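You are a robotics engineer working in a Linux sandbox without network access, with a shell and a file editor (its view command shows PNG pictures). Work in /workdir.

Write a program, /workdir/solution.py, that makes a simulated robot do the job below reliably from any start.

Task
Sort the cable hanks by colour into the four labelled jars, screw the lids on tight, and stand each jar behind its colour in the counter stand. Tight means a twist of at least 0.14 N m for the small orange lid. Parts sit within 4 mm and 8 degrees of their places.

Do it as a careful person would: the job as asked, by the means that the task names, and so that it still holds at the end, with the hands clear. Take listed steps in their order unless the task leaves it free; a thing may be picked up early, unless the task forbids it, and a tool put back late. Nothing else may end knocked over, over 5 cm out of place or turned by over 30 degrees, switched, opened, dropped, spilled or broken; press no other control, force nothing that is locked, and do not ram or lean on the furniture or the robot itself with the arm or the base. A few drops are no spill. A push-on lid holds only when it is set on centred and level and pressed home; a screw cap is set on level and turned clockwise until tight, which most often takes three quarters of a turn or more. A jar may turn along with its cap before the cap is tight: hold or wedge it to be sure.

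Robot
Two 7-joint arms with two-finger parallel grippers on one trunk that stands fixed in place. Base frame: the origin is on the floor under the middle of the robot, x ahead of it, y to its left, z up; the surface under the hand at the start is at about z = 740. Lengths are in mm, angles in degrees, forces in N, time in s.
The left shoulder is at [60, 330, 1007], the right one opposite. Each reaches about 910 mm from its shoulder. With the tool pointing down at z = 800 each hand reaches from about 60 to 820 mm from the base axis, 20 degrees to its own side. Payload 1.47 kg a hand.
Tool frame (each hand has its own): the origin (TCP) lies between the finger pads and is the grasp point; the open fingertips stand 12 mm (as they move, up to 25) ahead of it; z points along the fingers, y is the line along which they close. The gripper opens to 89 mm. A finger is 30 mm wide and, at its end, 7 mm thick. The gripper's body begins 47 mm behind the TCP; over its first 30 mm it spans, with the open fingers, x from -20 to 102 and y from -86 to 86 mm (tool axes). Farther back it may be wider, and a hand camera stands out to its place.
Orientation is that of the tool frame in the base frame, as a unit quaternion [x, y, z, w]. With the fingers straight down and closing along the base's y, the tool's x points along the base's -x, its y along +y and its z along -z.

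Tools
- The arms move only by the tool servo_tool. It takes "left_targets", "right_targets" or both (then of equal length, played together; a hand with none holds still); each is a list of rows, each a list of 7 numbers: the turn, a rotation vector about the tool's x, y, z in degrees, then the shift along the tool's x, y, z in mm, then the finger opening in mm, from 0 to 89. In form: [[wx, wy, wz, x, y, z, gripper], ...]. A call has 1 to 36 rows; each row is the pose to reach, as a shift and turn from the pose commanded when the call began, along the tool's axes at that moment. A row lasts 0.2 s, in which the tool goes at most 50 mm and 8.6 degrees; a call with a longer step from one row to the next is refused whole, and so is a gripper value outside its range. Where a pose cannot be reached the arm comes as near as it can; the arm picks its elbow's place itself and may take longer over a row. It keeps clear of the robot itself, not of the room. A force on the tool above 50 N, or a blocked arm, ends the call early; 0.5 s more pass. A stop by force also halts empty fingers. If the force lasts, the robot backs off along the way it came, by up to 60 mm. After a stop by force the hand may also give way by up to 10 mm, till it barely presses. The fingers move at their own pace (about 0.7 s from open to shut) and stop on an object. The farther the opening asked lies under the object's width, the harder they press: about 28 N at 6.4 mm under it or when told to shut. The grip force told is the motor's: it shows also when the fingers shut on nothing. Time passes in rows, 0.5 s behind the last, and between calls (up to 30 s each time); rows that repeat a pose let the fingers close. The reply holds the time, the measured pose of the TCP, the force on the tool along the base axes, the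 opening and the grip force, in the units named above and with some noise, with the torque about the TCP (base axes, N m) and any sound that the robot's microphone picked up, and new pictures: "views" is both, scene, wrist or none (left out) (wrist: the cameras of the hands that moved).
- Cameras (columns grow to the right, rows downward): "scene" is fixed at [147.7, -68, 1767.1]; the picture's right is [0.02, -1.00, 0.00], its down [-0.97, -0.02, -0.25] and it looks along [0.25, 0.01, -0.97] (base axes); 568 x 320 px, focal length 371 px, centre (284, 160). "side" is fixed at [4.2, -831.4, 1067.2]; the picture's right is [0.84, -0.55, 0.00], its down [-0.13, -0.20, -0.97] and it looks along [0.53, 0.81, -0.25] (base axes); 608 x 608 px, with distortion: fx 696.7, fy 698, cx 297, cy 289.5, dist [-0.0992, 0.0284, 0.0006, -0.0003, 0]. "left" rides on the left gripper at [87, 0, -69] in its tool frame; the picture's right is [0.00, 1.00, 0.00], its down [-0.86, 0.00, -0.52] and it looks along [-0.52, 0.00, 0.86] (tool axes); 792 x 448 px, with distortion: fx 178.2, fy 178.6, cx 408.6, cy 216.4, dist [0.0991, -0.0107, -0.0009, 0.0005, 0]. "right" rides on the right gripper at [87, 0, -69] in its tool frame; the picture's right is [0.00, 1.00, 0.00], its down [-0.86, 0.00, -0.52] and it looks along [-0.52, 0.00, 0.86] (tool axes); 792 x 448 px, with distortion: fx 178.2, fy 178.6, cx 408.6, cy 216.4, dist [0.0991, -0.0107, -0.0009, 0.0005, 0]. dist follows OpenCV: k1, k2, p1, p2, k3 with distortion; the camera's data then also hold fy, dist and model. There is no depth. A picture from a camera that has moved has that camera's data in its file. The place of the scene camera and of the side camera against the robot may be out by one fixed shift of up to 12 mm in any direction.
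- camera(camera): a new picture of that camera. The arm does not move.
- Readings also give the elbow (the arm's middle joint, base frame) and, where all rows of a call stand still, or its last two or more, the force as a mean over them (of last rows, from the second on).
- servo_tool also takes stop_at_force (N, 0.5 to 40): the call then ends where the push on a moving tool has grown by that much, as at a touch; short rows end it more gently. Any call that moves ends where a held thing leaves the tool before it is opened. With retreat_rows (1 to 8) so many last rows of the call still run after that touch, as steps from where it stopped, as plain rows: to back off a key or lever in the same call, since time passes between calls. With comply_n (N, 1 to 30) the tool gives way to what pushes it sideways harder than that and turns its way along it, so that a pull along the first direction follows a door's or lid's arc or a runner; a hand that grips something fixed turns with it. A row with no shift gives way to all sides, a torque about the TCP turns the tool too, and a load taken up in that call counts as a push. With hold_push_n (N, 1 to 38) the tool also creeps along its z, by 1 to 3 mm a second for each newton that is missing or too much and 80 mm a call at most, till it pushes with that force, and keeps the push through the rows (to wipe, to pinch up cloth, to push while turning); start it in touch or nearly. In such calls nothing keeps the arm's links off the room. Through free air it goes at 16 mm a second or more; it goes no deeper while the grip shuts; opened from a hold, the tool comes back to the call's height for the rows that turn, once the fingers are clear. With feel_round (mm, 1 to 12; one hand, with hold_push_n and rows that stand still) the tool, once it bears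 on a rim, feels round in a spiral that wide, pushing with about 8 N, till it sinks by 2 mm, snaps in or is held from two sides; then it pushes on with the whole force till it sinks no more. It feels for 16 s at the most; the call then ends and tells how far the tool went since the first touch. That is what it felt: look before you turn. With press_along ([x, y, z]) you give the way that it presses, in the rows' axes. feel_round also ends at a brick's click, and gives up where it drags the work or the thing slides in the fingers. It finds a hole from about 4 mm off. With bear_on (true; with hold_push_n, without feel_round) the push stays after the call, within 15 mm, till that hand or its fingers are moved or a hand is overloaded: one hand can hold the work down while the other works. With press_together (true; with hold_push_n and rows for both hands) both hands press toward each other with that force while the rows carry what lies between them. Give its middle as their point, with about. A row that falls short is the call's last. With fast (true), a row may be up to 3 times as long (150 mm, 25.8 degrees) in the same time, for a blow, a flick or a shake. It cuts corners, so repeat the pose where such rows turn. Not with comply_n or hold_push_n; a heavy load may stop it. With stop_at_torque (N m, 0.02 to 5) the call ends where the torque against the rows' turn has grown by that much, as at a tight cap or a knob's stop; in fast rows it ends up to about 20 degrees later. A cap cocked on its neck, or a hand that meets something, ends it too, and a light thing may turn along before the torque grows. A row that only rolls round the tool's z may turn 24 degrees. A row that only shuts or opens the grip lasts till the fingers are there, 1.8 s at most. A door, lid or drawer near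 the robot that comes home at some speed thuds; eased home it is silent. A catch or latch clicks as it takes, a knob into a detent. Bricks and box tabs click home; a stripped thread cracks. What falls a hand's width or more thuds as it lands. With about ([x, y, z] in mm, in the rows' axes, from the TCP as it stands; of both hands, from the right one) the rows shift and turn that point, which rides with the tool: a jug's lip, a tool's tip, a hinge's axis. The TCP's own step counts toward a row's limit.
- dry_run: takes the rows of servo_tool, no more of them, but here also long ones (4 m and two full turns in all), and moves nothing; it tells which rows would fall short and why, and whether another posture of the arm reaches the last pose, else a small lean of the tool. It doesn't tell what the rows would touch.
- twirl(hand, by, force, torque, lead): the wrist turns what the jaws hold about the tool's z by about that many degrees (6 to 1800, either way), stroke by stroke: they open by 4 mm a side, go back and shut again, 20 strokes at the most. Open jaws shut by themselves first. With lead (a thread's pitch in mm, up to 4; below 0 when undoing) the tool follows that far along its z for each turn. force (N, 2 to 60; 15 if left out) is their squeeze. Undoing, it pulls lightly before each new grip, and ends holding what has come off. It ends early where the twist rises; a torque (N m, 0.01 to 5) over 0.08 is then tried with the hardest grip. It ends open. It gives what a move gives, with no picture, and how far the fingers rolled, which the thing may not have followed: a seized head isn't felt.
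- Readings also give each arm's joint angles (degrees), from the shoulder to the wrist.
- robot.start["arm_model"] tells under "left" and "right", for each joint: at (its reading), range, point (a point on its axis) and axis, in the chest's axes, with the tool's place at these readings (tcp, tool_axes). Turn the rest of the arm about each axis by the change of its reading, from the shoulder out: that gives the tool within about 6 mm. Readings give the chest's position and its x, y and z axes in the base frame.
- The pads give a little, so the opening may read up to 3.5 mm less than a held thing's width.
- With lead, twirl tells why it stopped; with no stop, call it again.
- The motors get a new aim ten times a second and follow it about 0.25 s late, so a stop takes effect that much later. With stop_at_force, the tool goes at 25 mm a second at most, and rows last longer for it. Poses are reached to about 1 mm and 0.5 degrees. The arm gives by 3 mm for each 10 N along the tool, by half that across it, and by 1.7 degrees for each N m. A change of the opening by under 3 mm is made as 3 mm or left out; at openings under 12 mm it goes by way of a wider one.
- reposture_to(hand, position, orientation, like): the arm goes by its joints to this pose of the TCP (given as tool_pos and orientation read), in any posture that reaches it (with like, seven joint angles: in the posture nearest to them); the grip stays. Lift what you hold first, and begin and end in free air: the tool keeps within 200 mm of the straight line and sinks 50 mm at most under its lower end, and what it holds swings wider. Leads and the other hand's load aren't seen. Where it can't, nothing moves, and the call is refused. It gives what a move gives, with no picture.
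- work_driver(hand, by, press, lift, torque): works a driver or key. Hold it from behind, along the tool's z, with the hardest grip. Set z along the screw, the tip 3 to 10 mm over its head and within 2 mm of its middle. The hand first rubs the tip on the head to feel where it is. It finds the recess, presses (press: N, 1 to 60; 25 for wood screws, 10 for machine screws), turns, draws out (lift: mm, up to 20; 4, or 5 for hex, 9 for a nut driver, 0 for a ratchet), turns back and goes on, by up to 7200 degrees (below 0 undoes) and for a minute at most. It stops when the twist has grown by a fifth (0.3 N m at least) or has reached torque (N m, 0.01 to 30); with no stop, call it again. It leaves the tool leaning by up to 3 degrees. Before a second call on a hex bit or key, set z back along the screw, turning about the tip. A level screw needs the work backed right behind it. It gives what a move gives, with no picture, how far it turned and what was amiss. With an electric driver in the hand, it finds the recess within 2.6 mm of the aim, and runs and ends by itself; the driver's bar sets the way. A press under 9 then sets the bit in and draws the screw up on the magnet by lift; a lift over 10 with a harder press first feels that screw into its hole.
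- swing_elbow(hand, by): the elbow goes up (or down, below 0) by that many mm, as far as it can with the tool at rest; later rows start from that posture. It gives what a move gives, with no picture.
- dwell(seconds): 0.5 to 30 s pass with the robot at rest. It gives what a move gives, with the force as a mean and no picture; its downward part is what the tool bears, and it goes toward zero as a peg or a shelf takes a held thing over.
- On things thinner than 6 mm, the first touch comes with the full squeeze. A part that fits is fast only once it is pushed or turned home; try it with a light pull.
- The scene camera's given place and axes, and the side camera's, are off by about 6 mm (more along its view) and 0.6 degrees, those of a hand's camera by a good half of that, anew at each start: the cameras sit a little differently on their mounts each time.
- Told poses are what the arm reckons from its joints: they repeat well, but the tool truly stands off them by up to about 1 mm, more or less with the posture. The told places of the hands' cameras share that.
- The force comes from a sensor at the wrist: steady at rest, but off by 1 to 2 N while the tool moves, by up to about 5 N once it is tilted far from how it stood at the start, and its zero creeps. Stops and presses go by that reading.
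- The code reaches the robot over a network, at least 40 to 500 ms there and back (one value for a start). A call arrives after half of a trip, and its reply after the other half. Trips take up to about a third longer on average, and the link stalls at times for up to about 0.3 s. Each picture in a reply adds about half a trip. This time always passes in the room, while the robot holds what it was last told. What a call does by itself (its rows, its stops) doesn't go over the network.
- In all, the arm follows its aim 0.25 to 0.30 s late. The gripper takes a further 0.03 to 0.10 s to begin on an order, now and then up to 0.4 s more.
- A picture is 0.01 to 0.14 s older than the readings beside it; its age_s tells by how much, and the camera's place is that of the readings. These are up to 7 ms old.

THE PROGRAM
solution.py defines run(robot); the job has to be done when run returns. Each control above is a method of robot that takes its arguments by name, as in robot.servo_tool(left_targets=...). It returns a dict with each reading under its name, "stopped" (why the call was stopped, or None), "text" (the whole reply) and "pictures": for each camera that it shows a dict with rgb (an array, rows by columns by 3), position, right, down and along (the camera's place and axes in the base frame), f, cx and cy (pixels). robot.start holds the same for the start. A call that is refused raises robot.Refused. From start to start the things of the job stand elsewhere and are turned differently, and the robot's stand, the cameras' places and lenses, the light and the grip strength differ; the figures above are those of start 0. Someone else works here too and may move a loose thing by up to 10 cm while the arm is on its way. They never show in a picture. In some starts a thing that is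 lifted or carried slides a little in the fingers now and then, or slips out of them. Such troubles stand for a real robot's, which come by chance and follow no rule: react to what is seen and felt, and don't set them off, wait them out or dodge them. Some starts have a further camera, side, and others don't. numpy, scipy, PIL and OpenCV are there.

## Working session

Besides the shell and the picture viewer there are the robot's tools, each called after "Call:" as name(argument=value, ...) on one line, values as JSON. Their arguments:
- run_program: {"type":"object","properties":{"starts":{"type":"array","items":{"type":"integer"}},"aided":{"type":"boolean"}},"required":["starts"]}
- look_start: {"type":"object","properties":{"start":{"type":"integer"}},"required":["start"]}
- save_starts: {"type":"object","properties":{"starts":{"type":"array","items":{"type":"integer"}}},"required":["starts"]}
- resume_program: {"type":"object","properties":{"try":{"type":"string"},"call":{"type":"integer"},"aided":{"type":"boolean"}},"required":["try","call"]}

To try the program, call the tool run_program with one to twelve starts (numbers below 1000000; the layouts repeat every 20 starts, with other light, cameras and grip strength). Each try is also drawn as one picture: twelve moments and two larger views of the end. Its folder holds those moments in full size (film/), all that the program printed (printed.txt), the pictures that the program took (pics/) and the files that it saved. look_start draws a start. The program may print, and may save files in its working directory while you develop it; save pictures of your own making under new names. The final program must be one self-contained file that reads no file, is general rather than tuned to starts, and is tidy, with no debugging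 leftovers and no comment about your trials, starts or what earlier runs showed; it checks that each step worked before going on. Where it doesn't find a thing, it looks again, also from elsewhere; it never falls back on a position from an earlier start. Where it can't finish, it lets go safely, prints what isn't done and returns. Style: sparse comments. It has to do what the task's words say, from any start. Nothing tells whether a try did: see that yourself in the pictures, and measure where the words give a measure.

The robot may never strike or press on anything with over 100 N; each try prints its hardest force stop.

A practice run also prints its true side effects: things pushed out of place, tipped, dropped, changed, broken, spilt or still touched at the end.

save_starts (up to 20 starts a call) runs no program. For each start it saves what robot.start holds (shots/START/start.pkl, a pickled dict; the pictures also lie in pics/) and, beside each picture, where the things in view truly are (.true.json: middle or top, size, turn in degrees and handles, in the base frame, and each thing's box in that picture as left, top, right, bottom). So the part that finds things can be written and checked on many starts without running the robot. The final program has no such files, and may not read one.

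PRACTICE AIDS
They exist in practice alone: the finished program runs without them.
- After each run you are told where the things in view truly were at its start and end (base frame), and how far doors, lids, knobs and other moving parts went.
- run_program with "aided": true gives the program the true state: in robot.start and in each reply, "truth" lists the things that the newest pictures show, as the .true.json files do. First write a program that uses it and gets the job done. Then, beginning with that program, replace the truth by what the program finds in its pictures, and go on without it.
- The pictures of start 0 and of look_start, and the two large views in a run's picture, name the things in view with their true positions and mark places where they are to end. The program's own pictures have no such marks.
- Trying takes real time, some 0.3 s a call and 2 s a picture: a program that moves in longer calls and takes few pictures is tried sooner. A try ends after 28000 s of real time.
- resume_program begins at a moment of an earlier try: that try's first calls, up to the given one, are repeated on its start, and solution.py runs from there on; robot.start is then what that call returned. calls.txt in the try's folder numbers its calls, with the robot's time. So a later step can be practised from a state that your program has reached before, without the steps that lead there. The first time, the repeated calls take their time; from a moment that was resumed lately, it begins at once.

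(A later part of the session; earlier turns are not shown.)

Call:
run_program(starts=[300,302,305,307,308,313,315,316], aided=true)

```text
start 300: the program ran to its end; ended at 1153 s after 542 calls; force stops 0; side effects: none; picture: runs/017_start300/film.png
truly, at the start (base frame, mm): white labelled jar middle [473.0, -260.0, 818.0], turned -90.0 degrees; white cable hank middle [444.0, 255.0, 762.0], turned 94.0 degrees; white cable hank middle [506.0, -385.0, 762.0], turned 94.0 degrees; pink labelled jar middle [473.0, 130.0, 818.0], turned -65.0 degrees; pink cable hank middle [320.0, 255.0, 762.0], turned 94.0 degrees; pink cable hank middle [382.0, -385.0, 762.0], turned 94.0 degrees; green labelled jar middle [418.0, -165.0, 818.0], turned -40.0 degrees; green cable hank middle [506.0, 255.0, 762.0], turned 94.0 degrees; green cable hank middle [320.0, -385.0, 762.0], turned 94.0 degrees; blue labelled jar middle [418.0, 35.0, 818.0], turned -15.0 degrees; blue cable hank middle [382.0, 255.0, 762.0], turned 94.0 degrees; blue cable hank middle [444.0, -385.0, 762.0], turned 94.0 degrees; small orange lid middle [328.0, 70.0, 756.0], turned 90.0 degrees; small orange lid middle [328.0, -20.0, 756.0], turned 120.0 degrees; small orange lid middle [316.0, -126.0, 756.0], turned 83.0 degrees; small orange lid middle [328.0, -200.0, 756.0], turned -180.0 degrees
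truly, at the end (base frame, mm): white labelled jar middle [473.0, -260.0, 818.0], turned -89.0 degrees; white cable hank middle [471.0, -272.0, 808.0], turned -108.0 degrees; white cable hank middle [475.0, -246.0, 808.0], turned -69.0 degrees; pink labelled jar middle [473.0, 130.0, 818.0], turned -65.0 degrees; pink cable hank middle [462.0, 124.0, 808.0], turned -162.0 degrees; pink cable hank middle [480.0, 140.0, 808.0], turned -117.0 degrees; green labelled jar middle [383.0, 160.0, 818.0], turned -100.0 degrees; green cable hank middle [374.0, 169.0, 808.0], turned 126.0 degrees; green cable hank middle [397.0, 161.0, 808.0], turned -156.0 degrees; blue labelled jar middle [363.0, -313.0, 818.0], turned 14.0 degrees; blue cable hank middle [367.0, -326.0, 809.0], turned -71.0 degrees; blue cable hank middle [473.0, -40.0, 755.0], turned -150.0 degrees; small orange lid middle [328.0, 70.0, 756.0], turned 90.0 degrees; small orange lid middle [328.0, -20.0, 756.0], turned 120.0 degrees; small orange lid middle [316.0, -126.0, 756.0], turned 83.0 degrees; small orange lid middle [328.0, -200.0, 756.0], turned -180.0 degrees
Setback: something slipped out of the right hand.
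Setback: something slipped out of the left hand.
Setback: the green jar cannot be moved out of the way.
Setback: the green jar cannot be moved out of the way.
Setback: the green jar cannot be moved out of the way.
Setback: the green jar cannot be moved out of the way.
Setback: the pink jar cannot be moved out of the way.
Setback: the pink jar cannot be moved out of the way.
Setback: the pink jar cannot be moved out of the way.
Setback: the pink jar cannot be moved out of the way.
Setback: the pink jar cannot be moved out of the way.
Setback: the pink jar cannot be moved out of the way.
Setback: the pink jar cannot be moved out of the way.
Setback: the pink jar cannot be moved out of the way.
Not done: the lid of the white jar is not tight.
Not done: the white jar is not in the stand.
Not done: the lid of the pink jar is not tight.
Not done: the pink jar is not in the stand.
Not done: the lid of the green jar is not tight.
Not done: the green jar is not in the stand.
Not done: not all blue hanks are known to be in their jar.
Not done: the lid of the blue jar is not tight.
Not done: the blue jar is not in the stand.

start 302: the program ran to its end; ended at 2247 s after 1277 calls; force stops 0; side effects: none; picture: runs/017_start302/film.png
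truly, at the start (base frame, mm): white labelled jar middle [523.0, -110.0, 818.0], turned -90.0 degrees; white cable hank middle [494.0, 405.0, 762.0], turned 94.0 degrees; white cable hank middle [556.0, -235.0, 762.0], turned 94.0 degrees; pink labelled jar middle [523.0, 280.0, 818.0], turned -65.0 degrees; pink cable hank middle [370.0, 405.0, 762.0], turned 94.0 degrees; pink cable hank middle [432.0, -235.0, 762.0], turned 94.0 degrees; green labelled jar middle [468.0, -15.0, 818.0], turned -40.0 degrees; green cable hank middle [556.0, 405.0, 762.0], turned 94.0 degrees; green cable hank middle [370.0, -235.0, 762.0], turned 94.0 degrees; blue labelled jar middle [468.0, 185.0, 818.0], turned -15.0 degrees; blue cable hank middle [432.0, 405.0, 762.0], turned 94.0 degrees; blue cable hank middle [494.0, -235.0, 762.0], turned 94.0 degrees; small orange lid middle [369.0, 231.0, 756.0], turned 165.0 degrees; small orange lid middle [378.0, 130.0, 756.0], turned 120.0 degrees; small orange lid middle [378.0, 40.0, 756.0], turned 150.0 degrees; small orange lid middle [378.0, -50.0, 756.0], turned -180.0 degrees
truly, at the end (base frame, mm): white labelled jar middle [600.0, 199.0, 826.0], turned -145.0 degrees; white cable hank middle [610.0, 203.0, 815.0], turned -155.0 degrees; white cable hank middle [598.0, 191.0, 817.0], turned -128.0 degrees; pink labelled jar middle [598.0, 123.0, 826.0], turned -123.0 degrees; pink cable hank middle [588.0, 129.0, 815.0], turned -29.0 degrees; pink cable hank middle [604.0, 127.0, 816.0], turned -11.0 degrees; green labelled jar middle [599.0, 48.0, 826.0], turned 87.0 degrees; green cable hank middle [592.0, 44.0, 816.0], turned -177.0 degrees; green cable hank middle [607.0, 48.0, 816.0], turned -149.0 degrees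; blue labelled jar middle [598.0, -29.0, 826.0], turned 13.0 degrees; blue cable hank middle [590.0, -34.0, 816.0], turned -166.0 degrees; blue cable hank middle [606.0, -26.0, 815.0], turned -159.0 degrees; small orange lid middle [599.0, 48.0, 891.0], turned -77.0 degrees; small orange lid middle [598.0, 123.0, 891.0], turned -136.0 degrees; small orange lid middle [600.0, 199.0, 891.0], turned 144.0 degrees; small orange lid middle [598.0, -29.0, 891.0], turned 42.0 degrees
Setback: something slipped out of the right hand.
Setback: the green jar cannot be moved out of the way.
Setback: the green jar cannot be moved out of the way.
Setback: the green jar cannot be moved out of the way.
Setback: the green jar cannot be moved out of the way.
Setback: something slipped out of the left hand.
Setback: something slipped out of the right hand.
Setback: something slipped out of the right hand.
Setback: what the right hand holds does not go into its place.
Setback: what the right hand holds does not go into its place.
Setback: what the right hand holds does not go into its place.
Setback: something slipped out of the right hand.

start 305: the program ran to its end; ended at 955 s after 467 calls; force stops 0; side effects: none; picture: runs/017_start305/film.png
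truly, at the start (base frame, mm): white labelled jar middle [523.0, -210.0, 818.0], turned -90.0 degrees; white cable hank middle [494.0, 305.0, 762.0], turned 94.0 degrees; white cable hank middle [556.0, -335.0, 762.0], turned 94.0 degrees; pink labelled jar middle [523.0, 180.0, 818.0], turned -65.0 degrees; pink cable hank middle [370.0, 305.0, 762.0], turned 94.0 degrees; pink cable hank middle [432.0, -335.0, 762.0], turned 94.0 degrees; green labelled jar middle [486.0, -115.0, 818.0], turned 88.0 degrees; green cable hank middle [556.0, 305.0, 762.0], turned 94.0 degrees; green cable hank middle [370.0, -335.0, 762.0], turned 94.0 degrees; blue labelled jar middle [468.0, 85.0, 818.0], turned -15.0 degrees; blue cable hank middle [432.0, 305.0, 762.0], turned 94.0 degrees; blue cable hank middle [494.0, -335.0, 762.0], turned 94.0 degrees; small orange lid middle [378.0, 120.0, 756.0], turned 90.0 degrees; small orange lid middle [378.0, 30.0, 756.0], turned 120.0 degrees; small orange lid middle [378.0, -60.0, 756.0], turned 150.0 degrees; small orange lid middle [378.0, -150.0, 756.0], turned -180.0 degrees
truly, at the end (base frame, mm): white labelled jar middle [373.0, -269.0, 818.0], turned -78.0 degrees; white cable hank middle [379.0, -258.0, 807.0], turned -115.0 degrees; white cable hank middle [370.0, -271.0, 808.0], turned -87.0 degrees; pink labelled jar middle [524.0, 179.0, 818.0], turned -64.0 degrees; pink cable hank middle [519.0, 193.0, 808.0], turned 124.0 degrees; pink cable hank middle [524.0, 180.0, 806.0], turned -61.0 degrees; green labelled jar middle [493.0, -40.0, 818.0], turned 88.0 degrees; green cable hank middle [489.0, -48.0, 808.0], turned 10.0 degrees; green cable hank middle [496.0, -27.0, 808.0], turned -85.0 degrees;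 blue labelled jar middle [468.0, 84.0, 818.0], turned -15.0 degrees; blue cable hank middle [467.0, 76.0, 808.0], turned 17.0 degrees; blue cable hank middle [466.0, 97.0, 808.0], turned -54.0 degrees; small orange lid middle [464.0, 284.0, 763.0], turned 106.0 degrees; small orange lid middle [406.0, 18.0, 756.0], turned 120.0 degrees; small orange lid middle [378.0, -60.0, 756.0], turned 150.0 degrees; small orange lid middle [376.0, -150.0, 756.0], turned -179.0 degrees
Setback: something slipped out of the left hand.
Setback: a jar is missing.
Setback: a jar is missing.
Setback: the lid has moved.
Setback: a jar is missing.
Setback: something slipped out of the left hand.
Setback: a jar is missing.
Setback: a jar is missing.
Setback: something slipped out of the left hand.
Not done: the lid of the white jar is not tight.
Not done: the white jar is not in the stand.
Not done: the lid of the pink jar is not tight.
Not done: the pink jar is not in the stand.
Not done: the lid of the green jar is not tight.
Not done: the green jar is not in the stand.
Not done: the lid of the blue jar is not tight.
Not done: the blue jar is not in the stand.

start 307: the program ran to its end; ended at 1660 s after 842 calls; force stops 0; side effects: none; picture: runs/017_start307/film.png
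truly, at the start (base frame, mm): white labelled jar middle [574.0, -319.0, 818.0], turned -90.0 degrees; white cable hank middle [544.0, 205.0, 762.0], turned 94.0 degrees; white cable hank middle [606.0, -435.0, 762.0], turned 94.0 degrees; pink labelled jar middle [573.0, 80.0, 818.0], turned -65.0 degrees; pink cable hank middle [420.0, 205.0, 762.0], turned 94.0 degrees; pink cable hank middle [482.0, -435.0, 762.0], turned 94.0 degrees; green labelled jar middle [524.0, -229.0, 818.0], turned 81.0 degrees; green cable hank middle [606.0, 205.0, 762.0], turned 94.0 degrees; green cable hank middle [420.0, -435.0, 762.0], turned 94.0 degrees; blue labelled jar middle [518.0, -15.0, 818.0], turned -15.0 degrees; blue cable hank middle [482.0, 205.0, 762.0], turned 94.0 degrees; blue cable hank middle [544.0, -435.0, 762.0], turned 94.0 degrees; small orange lid middle [428.0, 20.0, 756.0], turned 90.0 degrees; small orange lid middle [428.0, -70.0, 756.0], turned 120.0 degrees; small orange lid middle [428.0, -160.0, 756.0], turned 150.0 degrees; small orange lid middle [428.0, -250.0, 756.0], turned -180.0 degrees
truly, at the end (base frame, mm): white labelled jar middle [462.0, -314.0, 818.0], turned -113.0 degrees; white cable hank middle [463.0, -321.0, 807.0], turned 14.0 degrees; white cable hank middle [464.0, -304.0, 808.0], turned -97.0 degrees; pink labelled jar middle [573.0, 79.0, 818.0], turned -66.0 degrees; pink cable hank middle [576.0, 69.0, 808.0], turned -84.0 degrees; pink cable hank middle [571.0, 86.0, 806.0], turned -94.0 degrees; green labelled jar middle [524.0, -229.0, 818.0], turned 83.0 degrees; green cable hank middle [519.0, -221.0, 807.0], turned -59.0 degrees; green cable hank middle [532.0, -231.0, 808.0], turned -61.0 degrees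; blue labelled jar middle [518.0, -14.0, 818.0], turned -15.0 degrees; blue cable hank middle [515.0, -25.0, 808.0], turned 34.0 degrees; blue cable hank middle [515.0, -4.0, 808.0], turned -49.0 degrees; small orange lid middle [435.0, -417.0, 762.0], turned 70.0 degrees; small orange lid middle [573.0, 79.0, 883.0], turned 156.0 degrees; small orange lid middle [518.0, -14.0, 883.0], turned -152.0 degrees; small orange lid middle [524.0, -229.0, 883.0], turned -106.0 degrees
Setback: something slipped out of the left hand.
Setback: something slipped out of the right hand.
Setback: what the right hand holds does not go into its place.
Setback: something slipped out of the right hand.
Setback: what the right hand holds does not go into its place.
Setback: what the right hand holds does not go into its place.
Setback: something slipped out of the right hand.
Not done: the lid of the white jar is not tight.
Not done: the white jar is not in the stand.
Not done: the pink jar is not in the stand.
Not done: the green jar is not in the stand.
Not done: the blue jar is not in the stand.

start 308: the program ran to its end; ended at 2036 s after 945 calls; force stops 0; side effects: none; picture: runs/017_start308/film.png
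truly, at the start (base frame, mm): white labelled jar middle [458.0, -146.0, 818.0], turned 87.0 degrees; white cable hank middle [444.0, 355.0, 762.0], turned 94.0 degrees; white cable hank middle [506.0, -285.0, 762.0], turned 94.0 degrees; pink labelled jar middle [473.0, 230.0, 818.0], turned -65.0 degrees; pink cable hank middle [320.0, 355.0, 762.0], turned 94.0 degrees; pink cable hank middle [382.0, -285.0, 762.0], turned 94.0 degrees; green labelled jar middle [418.0, -65.0, 818.0], turned -40.0 degrees; green cable hank middle [506.0, 355.0, 762.0], turned 94.0 degrees; green cable hank middle [320.0, -285.0, 762.0], turned 94.0 degrees; blue labelled jar middle [427.0, 126.0, 818.0], turned 164.0 degrees; blue cable hank middle [382.0, 355.0, 762.0], turned 94.0 degrees; blue cable hank middle [444.0, -285.0, 762.0], turned 94.0 degrees; small orange lid middle [328.0, 170.0, 756.0], turned 90.0 degrees; small orange lid middle [328.0, 80.0, 756.0], turned 120.0 degrees; small orange lid middle [328.0, -10.0, 756.0], turned 150.0 degrees; small orange lid middle [328.0, -100.0, 756.0], turned 180.0 degrees
truly, at the end (base frame, mm): white labelled jar middle [457.0, -141.0, 818.0], turned 76.0 degrees; white cable hank middle [457.0, -151.0, 808.0], turned 48.0 degrees; white cable hank middle [464.0, -130.0, 809.0], turned 47.0 degrees; pink labelled jar middle [403.0, 286.0, 818.0], turned -78.0 degrees; pink cable hank middle [405.0, 291.0, 808.0], turned -69.0 degrees; pink cable hank middle [465.0, 121.0, 755.0], turned -29.0 degrees; green labelled jar middle [444.0, -16.0, 818.0], turned -10.0 degrees; green cable hank middle [443.0, -11.0, 808.0], turned -50.0 degrees; green cable hank middle [373.0, -117.0, 757.0], turned 16.0 degrees; blue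 labelled jar middle [321.0, -216.0, 818.0], turned -133.0 degrees; blue cable hank middle [321.0, -228.0, 809.0], turned -113.0 degrees; blue cable hank middle [321.0, -207.0, 809.0], turned 33.0 degrees; small orange lid middle [328.0, 170.0, 756.0], turned 90.0 degrees; small orange lid middle [328.0, 80.0, 756.0], turned 120.0 degrees; small orange lid middle [328.0, -10.0, 756.0], turned 150.0 degrees; small orange lid middle [325.0, -101.0, 756.0], turned 180.0 degrees
Setback: something slipped out of the right hand.
Setback: something slipped out of the right hand.
Setback: the pink jar cannot be moved out of the way.
Setback: a jar is missing.
Setback: the pink jar cannot be moved out of the way.
Setback: a jar is missing.
Setback: a jar is missing.
Setback: something slipped out of the left hand.
Setback: a jar is missing.
Setback: the pink jar cannot be moved out of the way.
Setback: a jar is missing.
Setback: a jar is missing.
Setback: the pink jar cannot be moved out of the way.
Setback: a jar is missing.
Setback: the pink jar cannot be moved out of the way.
Setback: a jar is missing.
Setback: the pink jar cannot be moved out of the way.
Setback: a jar is missing.
Setback: a jar is missing.
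Setback: the white jar cannot be moved out of the way.
Setback: a jar is missing.
Setback: the green jar cannot be moved out of the way.
Setback: a jar is missing.
Setback: a jar is missing.
Setback: the white jar cannot be moved out of the way.
Not done: the lid of the white jar is not tight.
Not done: the white jar is not in the stand.
Not done: not all pink hanks are known to be in their jar.
Not done: the lid of the pink jar is not tight.
Not done: the pink jar is not in the stand.
Not done: not all green hanks are known to be in their jar.
Not done: the lid of the green jar is not tight.
Not done: the green jar is not in the stand.
Not done: the lid of the blue jar is not tight.
Not done: the blue jar is not in the stand.

start 313: the program ran to its end; ended at 1659 s after 772 calls; force stops 0; side effects: none; picture: runs/017_start313/film.png
truly, at the start (base frame, mm): white labelled jar middle [404.0, -221.0, 818.0], turned -96.0 degrees; white cable hank middle [394.0, 305.0, 762.0], turned 94.0 degrees; white cable hank middle [456.0, -335.0, 762.0], turned 94.0 degrees; pink labelled jar middle [423.0, 180.0, 818.0], turned -65.0 degrees; pink cable hank middle [270.0, 305.0, 762.0], turned 94.0 degrees; pink cable hank middle [332.0, -335.0, 762.0], turned 94.0 degrees; green labelled jar middle [368.0, -115.0, 818.0], turned -40.0 degrees; green cable hank middle [456.0, 305.0, 762.0], turned 94.0 degrees; green cable hank middle [270.0, -335.0, 762.0], turned 94.0 degrees; blue labelled jar middle [368.0, 85.0, 818.0], turned -15.0 degrees; blue cable hank middle [332.0, 305.0, 762.0], turned 94.0 degrees; blue cable hank middle [394.0, -335.0, 762.0], turned 94.0 degrees; small orange lid middle [278.0, 120.0, 756.0], turned 90.0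 degrees; small orange lid middle [278.0, 30.0, 756.0], turned 120.0 degrees; small orange lid middle [278.0, -60.0, 756.0], turned 150.0 degrees; small orange lid middle [278.0, -150.0, 756.0], turned -180.0 degrees
truly, at the end (base frame, mm): white labelled jar middle [392.0, -14.0, 818.0], turned -36.0 degrees; white cable hank middle [397.0, -16.0, 808.0], turned 154.0 degrees; white cable hank middle [379.0, -11.0, 808.0], turned 14.0 degrees; pink labelled jar middle [423.0, 180.0, 818.0], turned -66.0 degrees; pink cable hank middle [423.0, 194.0, 809.0], turned 80.0 degrees; pink cable hank middle [423.0, 178.0, 807.0], turned -73.0 degrees; green labelled jar middle [293.0, 236.0, 818.0], turned -72.0 degrees; green cable hank middle [298.0, 238.0, 808.0], turned -119.0 degrees; green cable hank middle [278.0, 235.0, 808.0], turned 16.0 degrees; blue labelled jar middle [368.0, 85.0, 818.0], turned -15.0 degrees; blue cable hank middle [370.0, 73.0, 808.0], turned -87.0 degrees; blue cable hank middle [365.0, 93.0, 809.0], turned 93.0 degrees; small orange lid middle [278.0, 120.0, 756.0], turned 90.0 degrees; small orange lid middle [278.0, 30.0, 756.0], turned 120.0 degrees; small orange lid middle [278.0, -60.0, 756.0], turned 150.0 degrees; small orange lid middle [278.0, -150.0, 756.0], turned -180.0 degrees
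Setback: something slipped out of the right hand.
Setback: the green jar cannot be moved out of the way.
Setback: a jar is missing.
Setback: a jar is missing.
Setback: a jar is missing.
Setback: something slipped out of the left hand.
Setback: a jar is missing.
Setback: a jar is missing.
Setback: a jar is missing.
Setback: the right hand did not close on what it reached for.
Setback: a jar is missing.
Setback: a jar is missing.
Setback: a jar is missing.
Setback: a jar is missing.
Setback: a jar is missing.
Setback: a jar is missing.
Setback: a jar is missing.
Setback: a jar is missing.
Setback: a jar is missing.
Not done: the lid of the white jar is not tight.
Not done: the white jar is not in the stand.
Not done: the lid of the pink jar is not tight.
Not done: the pink jar is not in the stand.
Not done: the lid of the green jar is not tight.
Not done: the green jar is not in the stand.
Not done: the lid of the blue jar is not tight.
Not done: the blue jar is not in the stand.

start 315: the program ran to its end; ended at 925 s after 371 calls; force stops 0; side effects: jar pink on the floor; jar hank pink on the floor; picture: runs/017_start315/film.png
truly, at the start (base frame, mm): white labelled jar middle [456.0, -217.0, 818.0], turned -145.0 degrees; white cable hank middle [444.0, 305.0, 762.0], turned 94.0 degrees; white cable hank middle [506.0, -335.0, 762.0], turned 94.0 degrees; pink labelled jar middle [473.0, 180.0, 818.0], turned -65.0 degrees; pink cable hank middle [320.0, 305.0, 762.0], turned 94.0 degrees; pink cable hank middle [382.0, -335.0, 762.0], turned 94.0 degrees; green labelled jar middle [418.0, -115.0, 818.0], turned -40.0 degrees; green cable hank middle [506.0, 305.0, 762.0], turned 94.0 degrees; green cable hank middle [320.0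, -335.0, 762.0], turned 94.0 degrees; blue labelled jar middle [418.0, 85.0, 818.0], turned -15.0 degrees; blue cable hank middle [382.0, 305.0, 762.0], turned 94.0 degrees; blue cable hank middle [444.0, -335.0, 762.0], turned 94.0 degrees; small orange lid middle [328.0, 120.0, 756.0], turned 90.0 degrees; small orange lid middle [328.0, 30.0, 756.0], turned 120.0 degrees; small orange lid middle [328.0, -60.0, 756.0], turned 150.0 degrees; small orange lid middle [328.0, -150.0, 756.0], turned -180.0 degrees
truly, at the end (base frame, mm): white labelled jar middle [460.0, -223.0, 818.0], turned -158.0 degrees; white cable hank middle [469.0, -212.0, 808.0], turned 63.0 degrees; white cable hank middle [458.0, -232.0, 806.0], turned -142.0 degrees; pink labelled jar middle [466.0, -121.0, 26.0], turned 177.0 degrees; pink cable hank middle [320.0, 305.0, 762.0], turned 94.0 degrees; pink cable hank middle [262.0, -295.0, 7.0], turned 144.0 degrees; green labelled jar middle [443.0, -39.0, 818.0], turned -38.0 degrees; green cable hank middle [441.0, -46.0, 808.0], turned -99.0 degrees; green cable hank middle [376.0, -170.0, 755.0], turned 108.0 degrees; blue labelled jar middle [418.0, 85.0, 818.0], turned -15.0 degrees; blue cable hank middle [485.0, 231.0, 755.0], turned -55.0 degrees; blue cable hank middle [422.0, 93.0, 808.0], turned -75.0 degrees; small orange lid middle [328.0, 120.0, 756.0], turned 90.0 degrees; small orange lid middle [328.0, 30.0, 756.0], turned 120.0 degrees; small orange lid middle [328.0, -60.0, 756.0], turned 150.0 degrees; small orange lid middle [328.0, -148.0, 756.0], turned 180.0 degrees
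Setback: something slipped out of the right hand.
Setback: the white jar cannot be moved out of the way.
Setback: the white jar cannot be moved out of the way.
Setback: something slipped out of the left hand.
Setback: the white jar cannot be moved out of the way.
Setback: something slipped out of the left hand.
Setback: a jar is missing.
Setback: a jar is missing.
Setback: a jar is missing.
Not done: the lid of the white jar is not tight.
Not done: the white jar is not in the stand.
Not done: not all pink hanks are known to be in their jar.
Not done: the lid of the pink jar is not tight.
Not done: the pink jar is not in the stand.
Not done: not all green hanks are known to be in their jar.
Not done: the lid of the green jar is not tight.
Not done: the green jar is not in the stand.
Not done: not all blue hanks are known to be in their jar.
Not done: the lid of the blue jar is not tight.
Not done: the blue jar is not in the stand.

start 316: the program ran to its end; ended at 1062 s after 619 calls; force stops 0; side effects: none; picture: runs/017_start316/film.png
truly, at the start (base frame, mm): white labelled jar middle [573.0, -160.0, 818.0], turned -90.0 degrees; white cable hank middle [544.0, 355.0, 762.0], turned 94.0 degrees; white cable hank middle [606.0, -285.0, 762.0], turned 94.0 degrees; pink labelled jar middle [572.0, 248.0, 818.0], turned 104.0 degrees; pink cable hank middle [420.0, 355.0, 762.0], turned 94.0 degrees; pink cable hank middle [482.0, -285.0, 762.0], turned 94.0 degrees; green labelled jar middle [518.0, -65.0, 818.0], turned -40.0 degrees; green cable hank middle [606.0, 355.0, 762.0], turned 94.0 degrees; green cable hank middle [420.0, -285.0, 762.0], turned 94.0 degrees; blue labelled jar middle [518.0, 135.0, 818.0], turned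 -15.0 degrees; blue cable hank middle [482.0, 355.0, 762.0], turned 94.0 degrees; blue cable hank middle [544.0, -285.0, 762.0], turned 94.0 degrees; small orange lid middle [428.0, 170.0, 756.0], turned 90.0 degrees; small orange lid middle [428.0, 80.0, 756.0], turned 120.0 degrees; small orange lid middle [428.0, -10.0, 756.0], turned 150.0 degrees; small orange lid middle [428.0, -100.0, 756.0], turned -180.0 degrees
truly, at the end (base frame, mm): white labelled jar middle [648.0, 148.0, 826.0], turned -15.0 degrees; white cable hank middle [657.0, 153.0, 816.0], turned -13.0 degrees; white cable hank middle [642.0, 149.0, 816.0], turned 33.0 degrees; pink labelled jar middle [649.0, 74.0, 826.0], turned 85.0 degrees; pink cable hank middle [638.0, 70.0, 815.0], turned 26.0 degrees; pink cable hank middle [650.0, 81.0, 816.0], turned 9.0 degrees; green labelled jar middle [650.0, -3.0, 826.0], turned -10.0 degrees; green cable hank middle [652.0, -10.0, 815.0], turned 63.0 degrees; green cable hank middle [646.0, 7.0, 816.0], turned 95.0 degrees; blue labelled jar middle [648.0, -77.0, 826.0], turned 18.0 degrees; blue cable hank middle [637.0, -81.0, 816.0], turned 30.0 degrees; blue cable hank middle [649.0, -71.0, 817.0], turned 29.0 degrees; small orange lid middle [649.0, 74.0, 891.0], turned 180.0 degrees; small orange lid middle [648.0, -77.0, 891.0], turned -180.0 degrees; small orange lid middle [650.0, -3.0, 891.0], turned 79.0 degrees; small orange lid middle [648.0, 148.0, 891.0], turned 51.0 degrees
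Setback: something slipped out of the right hand.
Setback: something slipped out of the left hand.
Setback: something slipped out of the right hand.
```

```bash
cd /workdir; for r in runs/017_*; do echo == $r; awk '/INJECT/{k=$2; print "INJ",$2,$3; f=1; next} f&&/^[0-9]+ t/{c++; if(c==1) print "   at",$1,$3,$4,$5,$6,$7,$8,$9} f&&/> /{last[$2" "$3]=$0} f&&/STOCK/{for(x in last) print last[x]; delete last; f=0;c=0}' $r/log.txt | sed 's/ rel.*//; s/ cable hank/ hank/; s/ labelled jar/ jar/; s/small orange //' | grep -v -E "hank.* 80[6-9].0\]|jar.*818.0\].*tilt 0" | tr -s ' ' | tr '\n' ' ' | sed 's/INJ/\nINJ/g' | cut -c1-260; echo; done
```

```text
== runs/017_start300

INJ hank 11  at 41 sort_hank/put_hank/go r [391.8 82.6 1001.6 -60.1 15.1]  > blue hank [473.0 -40.0 755.0] yaw -150.0 tilt 90 
INJ hank 3  at 95 sort_hank/put_hank/go l [503.0 126.7 1004.4 64.0 -16.9]  > green hank [533.0 237.0 760.0] yaw 44.0 tilt 91 

== runs/017_start302

INJ hank 10  at 41 sort_hank/put_hank/go r [443.4 115.5 1003.9 -12.8 7.7]  > blue hank [504.0 95.0 755.0] yaw -171.0 tilt 90 
INJ jar 4  at 262 shift_jar/fetch_jar/go l [457.7 79.4 980.5 -42.7 0.1] 
INJ lid 2  at 355 cap_jar/seat_lid/go r [369.2 -247.8 1013.0 37.1 -0.1]  > lid [373.0 -310.0 756.0] yaw 127.0 tilt 0 
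INJ lid 1  at 535 cap_jar/seat_lid/go r [456.1 -259.4 1022.9 -19.3 -0.0]  > lid [426.0 -379.0 748.0] yaw -60.0 tilt 180 

== runs/017_start305

INJ hank 13  at 93 sort_hank/put_hank/go l [468.6 -209.8 1002.9 0.1 14.7]  > lid [376.0 -150.0 756.0] yaw -179.0 tilt 0  > white hank [462.0 -152.0 755.0] yaw -101.0 tilt 90 

== runs/017_start307

INJ hank 5  at 115 sort_hank/put_hank/go l [533.0 62.3 1002.8 63.8 9.0]  > pink hank [490.0 200.0 762.0] yaw -175.0 tilt 89 
INJ lid 4  at 392 cap_jar/seat_lid/go r [390.2 -337.3 1010.4 16.9 -0.1]  > lid [430.0 -450.0 761.0] yaw 20.0 tilt 169 
INJ lid 5  at 525 survey/sweep/go r [498.9 -479.7 1031.6 57.2 -0.1]  > lid [507.0 -542.0 752.0] yaw 125.0 tilt 172 

== runs/017_start308

INJ hank 14  at 54 sort_hank/put_hank/go r [442.0 128.5 1005.4 22.6 9.5]  > pink hank [465.0 121.0 755.0] yaw -29.0 tilt 89 
INJ hank 21  at 83 sort_hank/put_hank/go r [416.5 -147.5 1002.5 74.7 8.9]  > lid [325.0 -101.0 756.0] yaw 180.0 tilt 0  > green hank [374.0 -117.0 758.0] yaw 16.0 tilt 90 
INJ jar 2  at 334 shift_jar/fetch_jar/go l [464.1 284.5 936.6 -40.0 -0.0] 

== runs/017_start313

INJ hank 26  at 65 sort_hank/put_hank/go r [390.7 -180.5 1003.0 106.1 11.5]  > green hank [332.0 -254.0 755.0] yaw 151.0 tilt 90 
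INJ hank 13  at 276 sort_hank/put_hank/go l [360.8 293.7 1003.2 -10.0 -6.2]  > pink hank [392.0 347.0 760.0] yaw 87.0 tilt 83 

== runs/017_start315

INJ hank 11  at 65 sort_hank/put_hank/go r [368.1 -145.8 1002.7 -0.5 4.2]  > lid [328.0 -148.0 756.0] yaw 180.0 tilt 0  > green hank [376.0 -170.0 755.0] yaw 108.0 tilt 89 
INJ hank 11  at 187 sort_hank/put_hank/go l [422.6 265.5 1003.9 0.1 -13.3]  > blue hank [485.0 231.0 755.0] yaw -55.0 tilt 90 
INJ jar 17  at 254 shift_jar/fetch_jar/go l [349.4 -99.9 982.2 -32.3 -0.1]  > pink hank [262.0 -295.0 7.0] yaw 144.0 tilt 89  > pink jar [466.0 -121.0 26.0] yaw 177.0 tilt 91 

== runs/017_start316

INJ hank 6  at 29 sort_hank/put_hank/go r [555.6 -160.0 1002.9 -56.0 4.9]  > white hank [620.0 -273.0 761.0] yaw -164.0 tilt 86 
INJ hank 1  at 143 sort_hank/put_hank/go l [460.1 349.0 1003.3 78.8 -20.0]  > pink hank [430.0 376.0 762.0] yaw 121.0 tilt 90 
INJ jar 10  at 556 stand_jar/fetch_jar/go r [562.0 72.1 987.5 86.1 30.0]  > lid [566.0 37.0 883.0] yaw -9.0 tilt 0 
```

```bash
cd /workdir; for r in runs/017_*; do echo $r $(grep -c INJECT $r/log.txt) $(grep -c "PRINT.*slipped" $r/log.txt); done; grep -l "held thing left" runs/01*/log.txt; grep -h -A1 "held thing left" runs/01*/log.txt | cut -c1-150; grep -E "JARS" runs/017_start3{05,08,13}/log.txt | grep MISS | cut -c1-200 | awk 'NR%3==1'
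```

```text
runs/017_start300 2 2
runs/017_start302 4 5
runs/017_start305 1 3
runs/017_start307 3 4
runs/017_start308 3 3
runs/017_start313 2 2
runs/017_start315 3 3
runs/017_start316 3 3
runs/015_start260/log.txt
runs/015_start270/log.txt
runs/016_start284/log.txt
runs/017_start302/log.txt
runs/017_start305/log.txt
runs/017_start307/log.txt
211 t490.1 take_lid/rest/unwind r [381.4 -244.1 1042.4 85.2 0.5] q [27 -29 -9 132 -4 77 -66] F [-0.4 -8.1 0.9] T [0.84 -0.13 0.02] w 0.0 ['heard: thud
      > small orange lid [365.0 -122.0 756.0] yaw -19.0 tilt 0 rel [118 -27 287]
--
113 t279.3 take_hank/grasp/fingers l [418.0 296.4 779.4 92.0 -34.9] q [24 10 -34 145 57 50 35] F [-0.5 0.4 1.0] T [0.01 -0.01 0.02] w 22.8 ['stopped i
114 t281.3 sort_hank/take_hank/go l [417.3 296.9 987.4 92.0 -34.9] q [19 -22 -31 137 25 69 72] F [0.0 0.5 -0.2] T [-0.04 0.00 0.00] w 22.8 
--
216 t543.2 cap_jar/seat_lid/go l [378.2 447.2 1029.3 17.7 -0.0] q [-5 -28 -12 132 -6 75 3] F [0.8 0.4 0.0] T [-0.04 0.11 0.00] w 0.0 ['heard: thud', '
      > small orange lid [360.0 512.0 752.0] yaw -107.0 tilt 8 rel [2 -68 277]
--
1004 t1809.6 cap_jar/seat_lid/go r [468.8 -191.6 1017.4 43.6 -0.1] q [14 -9 4 118 0 71 -25] F [-0.8 0.5 0.9] T [-0.07 -0.13 -0.02] w 0.0 ['heard: thud
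      > small orange lid [463.0 -217.0 762.0] yaw 7.0 tilt 12 rel [-21 13 255]
--
332 t678.1 cap_jar/seat_lid/go l [455.4 242.3 1015.3 21.0 0.2] q [5 -14 7 124 2 70 32] F [-1.0 0.4 0.4] T [-0.05 -0.16 0.01] w 0.0 ['heard: thud', 'st
      > pink cable hank [519.0 193.0 808.0] yaw 123.0 tilt 179 rel [41 70 207]
--
460 t945.0 cap_jar/seat_lid/go l [461.2 241.0 1021.5 28.7 -0.1] q [3 -13 9 121 2 72 39] F [-1.0 0.2 0.7] T [-0.02 -0.17 -0.01] w 0.0 ['heard: thud', '
      > small orange lid [464.0 283.0 763.0] yaw 106.0 tilt 168 rel [23 -35 259]
--
833 t1648.0 cap_jar/seat_lid/go r [401.0 -365.7 1010.9 15.1 -0.1] q [7 -27 -11 135 -6 72 -16] F [-0.2 0.0 -0.2] T [-0.01 0.00 -0.04] w 0.0 ['heard: th
      > small orange lid [435.0 -417.0 762.0] yaw 70.0 tilt 168 rel [20 56 249]
runs/017_start305/log.txt:   JARS white MISSING pink[523.3 179.3][-0.7 -0.7] green[494.0 -40.6][1.0 -0.6] blue[468.2 85.0][0.2 -0.0]
runs/017_start305/log.txt:   JARS white MISSING pink[523.7 179.4][-0.3 0.4] green[493.5 -40.8][0.5 -0.8] blue[468.0 84.9][0.0 -0.1]
runs/017_start308/log.txt:   JARS white[457.6 -146.1][-0.4 -0.1] pink[473.1 229.8][0.1 -0.2] green[417.7 -64.5][-0.3 0.5] blue MISSING
runs/017_start308/log.txt:   JARS white[456.0 -140.5][-1.0 0.5] pink[467.9 246.6][-0.1 -0.4] green[417.4 -64.3][-0.6 0.7] blue MISSING
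runs/017_start308/log.txt:   JARS white[455.7 -140.6][-1.3 0.4] pink[467.9 246.2][-0.1 -0.8] green[444.5 -15.8][0.5 0.2] blue MISSING
runs/017_start308/log.txt:   JARS white[455.5 -140.6][-1.5 0.4] pink[403.5 284.9][0.5 -1.1] green[444.3 -15.7][0.3 0.3] blue MISSING
runs/017_start313/log.txt:   JARS white MISSING pink[423.1 180.1][0.1 0.1] green[368.2 -115.0][0.2 0.0] blue[368.8 84.9][0.8 -0.1]
runs/017_start313/log.txt:   JARS white MISSING pink[422.9 180.0][-0.1 0.0] green[368.0 -114.8][-0.0 0.2] blue[368.9 84.7][0.9 -0.3]
runs/017_start313/log.txt:   JARS white MISSING pink[423.0 179.7][-0.0 -0.3] green[294.5 234.2][0.5 -0.8] blue[368.9 84.9][0.9 -0.1]
runs/017_start313/log.txt:   JARS white MISSING pink[422.9 179.9][-0.1 -0.1] green[293.6 234.8][0.6 -1.2] blue[368.8 84.9][0.8 -0.1]
runs/017_start313/log.txt:   JARS white MISSING pink[423.0 180.2][-0.0 0.2] green MISSING blue[368.8 85.0][0.8 -0.0]
```

```bash
cd /workdir; cat k19.py; cat sheet.py; cat ds.py | head -30; tail -5 runs/017_start305/log.txt | cut -c1-200;  grep -E "INJECT|PRINT|JARS|LIDS|HOLD" runs/017_start305/log.txt | cut -c1-170
```

```text
from tv import *
import glob
# full first survey (calibration included) and later surveys
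for run in sys.argv[1:]:
    rig,e=setup(run); G=surveys(run); print(run)
    for i,g in enumerate(G[:6]):
        S=[ld(f) for f in g]; shots=[shot(rig,e,d) for d in S]
        e.take_stock(shots); print('  stand',e.world.stand-trueC(int(run[-3:])),'%.1f'%e.world.angle,{c:h[1] for c,h in e.world.holes.items()},[j.placed for j in e.world.jars.values()]); report(e.world,alltruth(S))
import sys,pickle,numpy as np,cv2
from common import save
def sheet(files,name,cols=2,k=1):
    ims=[]
    for f in files:
        d=pickle.load(open(f,'rb')); im=d['pic']['rgb'].copy()
        cv2.putText(im,f.split('runs/')[-1],(4,14),0,.45,(255,255,0))
        ims.append(im)
    while len(ims)%cols: ims.append(ims[0]*0)
    save(np.vstack([np.hstack(ims[i:i+cols]) for i in range(0,len(ims),cols)]),name,k)
if __name__=='__main__': sheet(sys.argv[2:],sys.argv[1])
import glob,pickle,numpy as np,cv2,os
from common import *
def snaps(pat):
    for f in sorted(glob.glob('/workdir/runs/'+pat)):
        d=pickle.load(open(f,'rb')); d['file']=f.split('runs/')[-1]; yield d
def things(d,word): return [t for t in d['truth'] if word in t['name']]
def px(p,X):
    uv=project(p,X).reshape(-1,2); ok=(uv[:,0]>1)&(uv[:,0]<790)&(uv[:,1]>1)&(uv[:,1]<446)
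    uv=uv[ok].round().astype(int); return p['rgb'][uv[:,1],uv[:,0]].astype(float)
PRINT Not done: the lid of the green jar is not tight.
PRINT Not done: the green jar is not in the stand.
PRINT Not done: the lid of the blue jar is not tight.
PRINT Not done: the blue jar is not in the stand.
END cpu 95
   JARS white[523.2 -210.2][0.2 -0.2] pink[522.5 179.8][-0.5 -0.2] green[486.6 -115.2][0.6 -0.2] blue[468.2 85.1][0.2 0.1]
   LIDS [-0.0 0.3 -2.1] [0.3 -0.8 -0.3] [0.2 0.0 -1.5] [0.7 -0.5 -1.9]
INJECT hank 13
PRINT Setback: something slipped out of the left hand.
   JARS white[524.0 -209.9][1.0 0.1] pink[522.2 179.6][-0.8 -0.4] green[487.2 -114.5][1.2 -0.5] blue[468.1 84.8][0.1 -0.2]
   LIDS [0.1 -0.5 -1.7] [0.3 -0.1 -1.6] [0.4 0.2 -1.3] [0.5 -0.2 -1.7]
   JARS white MISSING pink[523.3 179.3][-0.7 -0.7] green[494.0 -40.6][1.0 -0.6] blue[468.2 85.0][0.2 -0.0]
   LIDS [0.5 -0.6 -1.4] [-0.5 0.1 -1.9] [1.6 0.1 -1.2] [0.5 0.3 -1.4]
PRINT Setback: a jar is missing.
   JARS white MISSING pink[523.4 179.2][-0.6 -0.8] green[493.9 -40.7][0.9 -0.7] blue[468.0 84.7][0.0 -0.3]
   LIDS [0.4 -0.7 -1.1] [-0.6 -0.1 -2.0] [0.9 -0.2 -1.4] [0.1 -0.1 -2.1]
PRINT Setback: a jar is missing.
   JARS white[373.7 -269.2][0.7 -0.2] pink[523.3 179.5][-0.7 -0.5] green[493.9 -41.1][0.9 -1.1] blue[468.0 85.1][0.0 0.1]
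   LIDS [-0.1 -0.3 -1.7] [0.3 -0.5 -1.5] [0.5 0.0 -1.3] [0.4 0.2 -1.3]
   HOLD 0.8s pink right
PRINT Setback: the lid has moved.
   JARS white MISSING pink[523.6 179.4][-0.4 -0.6] green[494.0 -40.9][1.0 -0.9] blue[468.4 85.0][0.4 0.0]
   LIDS [0.4 -0.1 -1.8] [0.1 -0.3 -1.9] [0.4 -0.5 -1.5] [0.3 -0.0 -1.5]
PRINT Setback: a jar is missing.
   JARS white[373.5 -269.2][0.5 -0.2] pink[523.3 179.3][-0.7 -0.7] green[493.9 -41.0][0.9 -1.0] blue[468.2 85.1][0.2 0.1]
   LIDS [0.2 0.0 -1.6] [0.2 -0.6 -1.6] [0.5 -0.2 -1.9] [0.3 -0.1 -1.3]
   HOLD 0.9s pink right
PRINT Setback: something slipped out of the left hand.
   JARS white MISSING pink[523.7 179.4][-0.3 0.4] green[493.5 -40.8][0.5 -0.8] blue[468.0 84.9][0.0 -0.1]
   LIDS [-0.1 0.5 -4.8] [-0.5 0.1 -2.2] [0.3 -0.4 -1.6] [0.8 -0.0 -1.8]
PRINT Setback: a jar is missing.
   JARS white MISSING pink[523.8 178.6][-0.2 -0.4] green[492.9 -40.3][-0.1 -0.3] blue[467.7 84.5][-0.3 -0.5]
   LIDS [-0.1 -0.3 -1.2] [-0.3 -0.1 -1.0] [-0.1 0.1 -1.1] [-0.1 0.4 -4.8]
PRINT Setback: a jar is missing.
   JARS white[373.3 -269.3][0.3 -0.3] pink[523.6 178.9][-0.4 -0.1] green[493.8 -40.2][0.8 -0.2] blue[468.0 85.2][-0.0 0.2]
   LIDS [0.3 -0.3 -4.1] [-0.2 -0.2 -2.5] [-0.5 -0.3 -1.4] [0.4 0.2 -1.4]
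   HOLD 0.8s blue right
PRINT Setback: something slipped out of the left hand.
PRINT Not done: the lid of the white jar is not tight.
PRINT Not done: the white jar is not in the stand.
PRINT Not done: the lid of the pink jar is not tight.
PRINT Not done: the pink jar is not in the stand.
PRINT Not done: the lid of the green jar is not tight.
PRINT Not done: the green jar is not in the stand.
PRINT Not done: the lid of the blue jar is not tight.
PRINT Not done: the blue jar is not in the stand.
```

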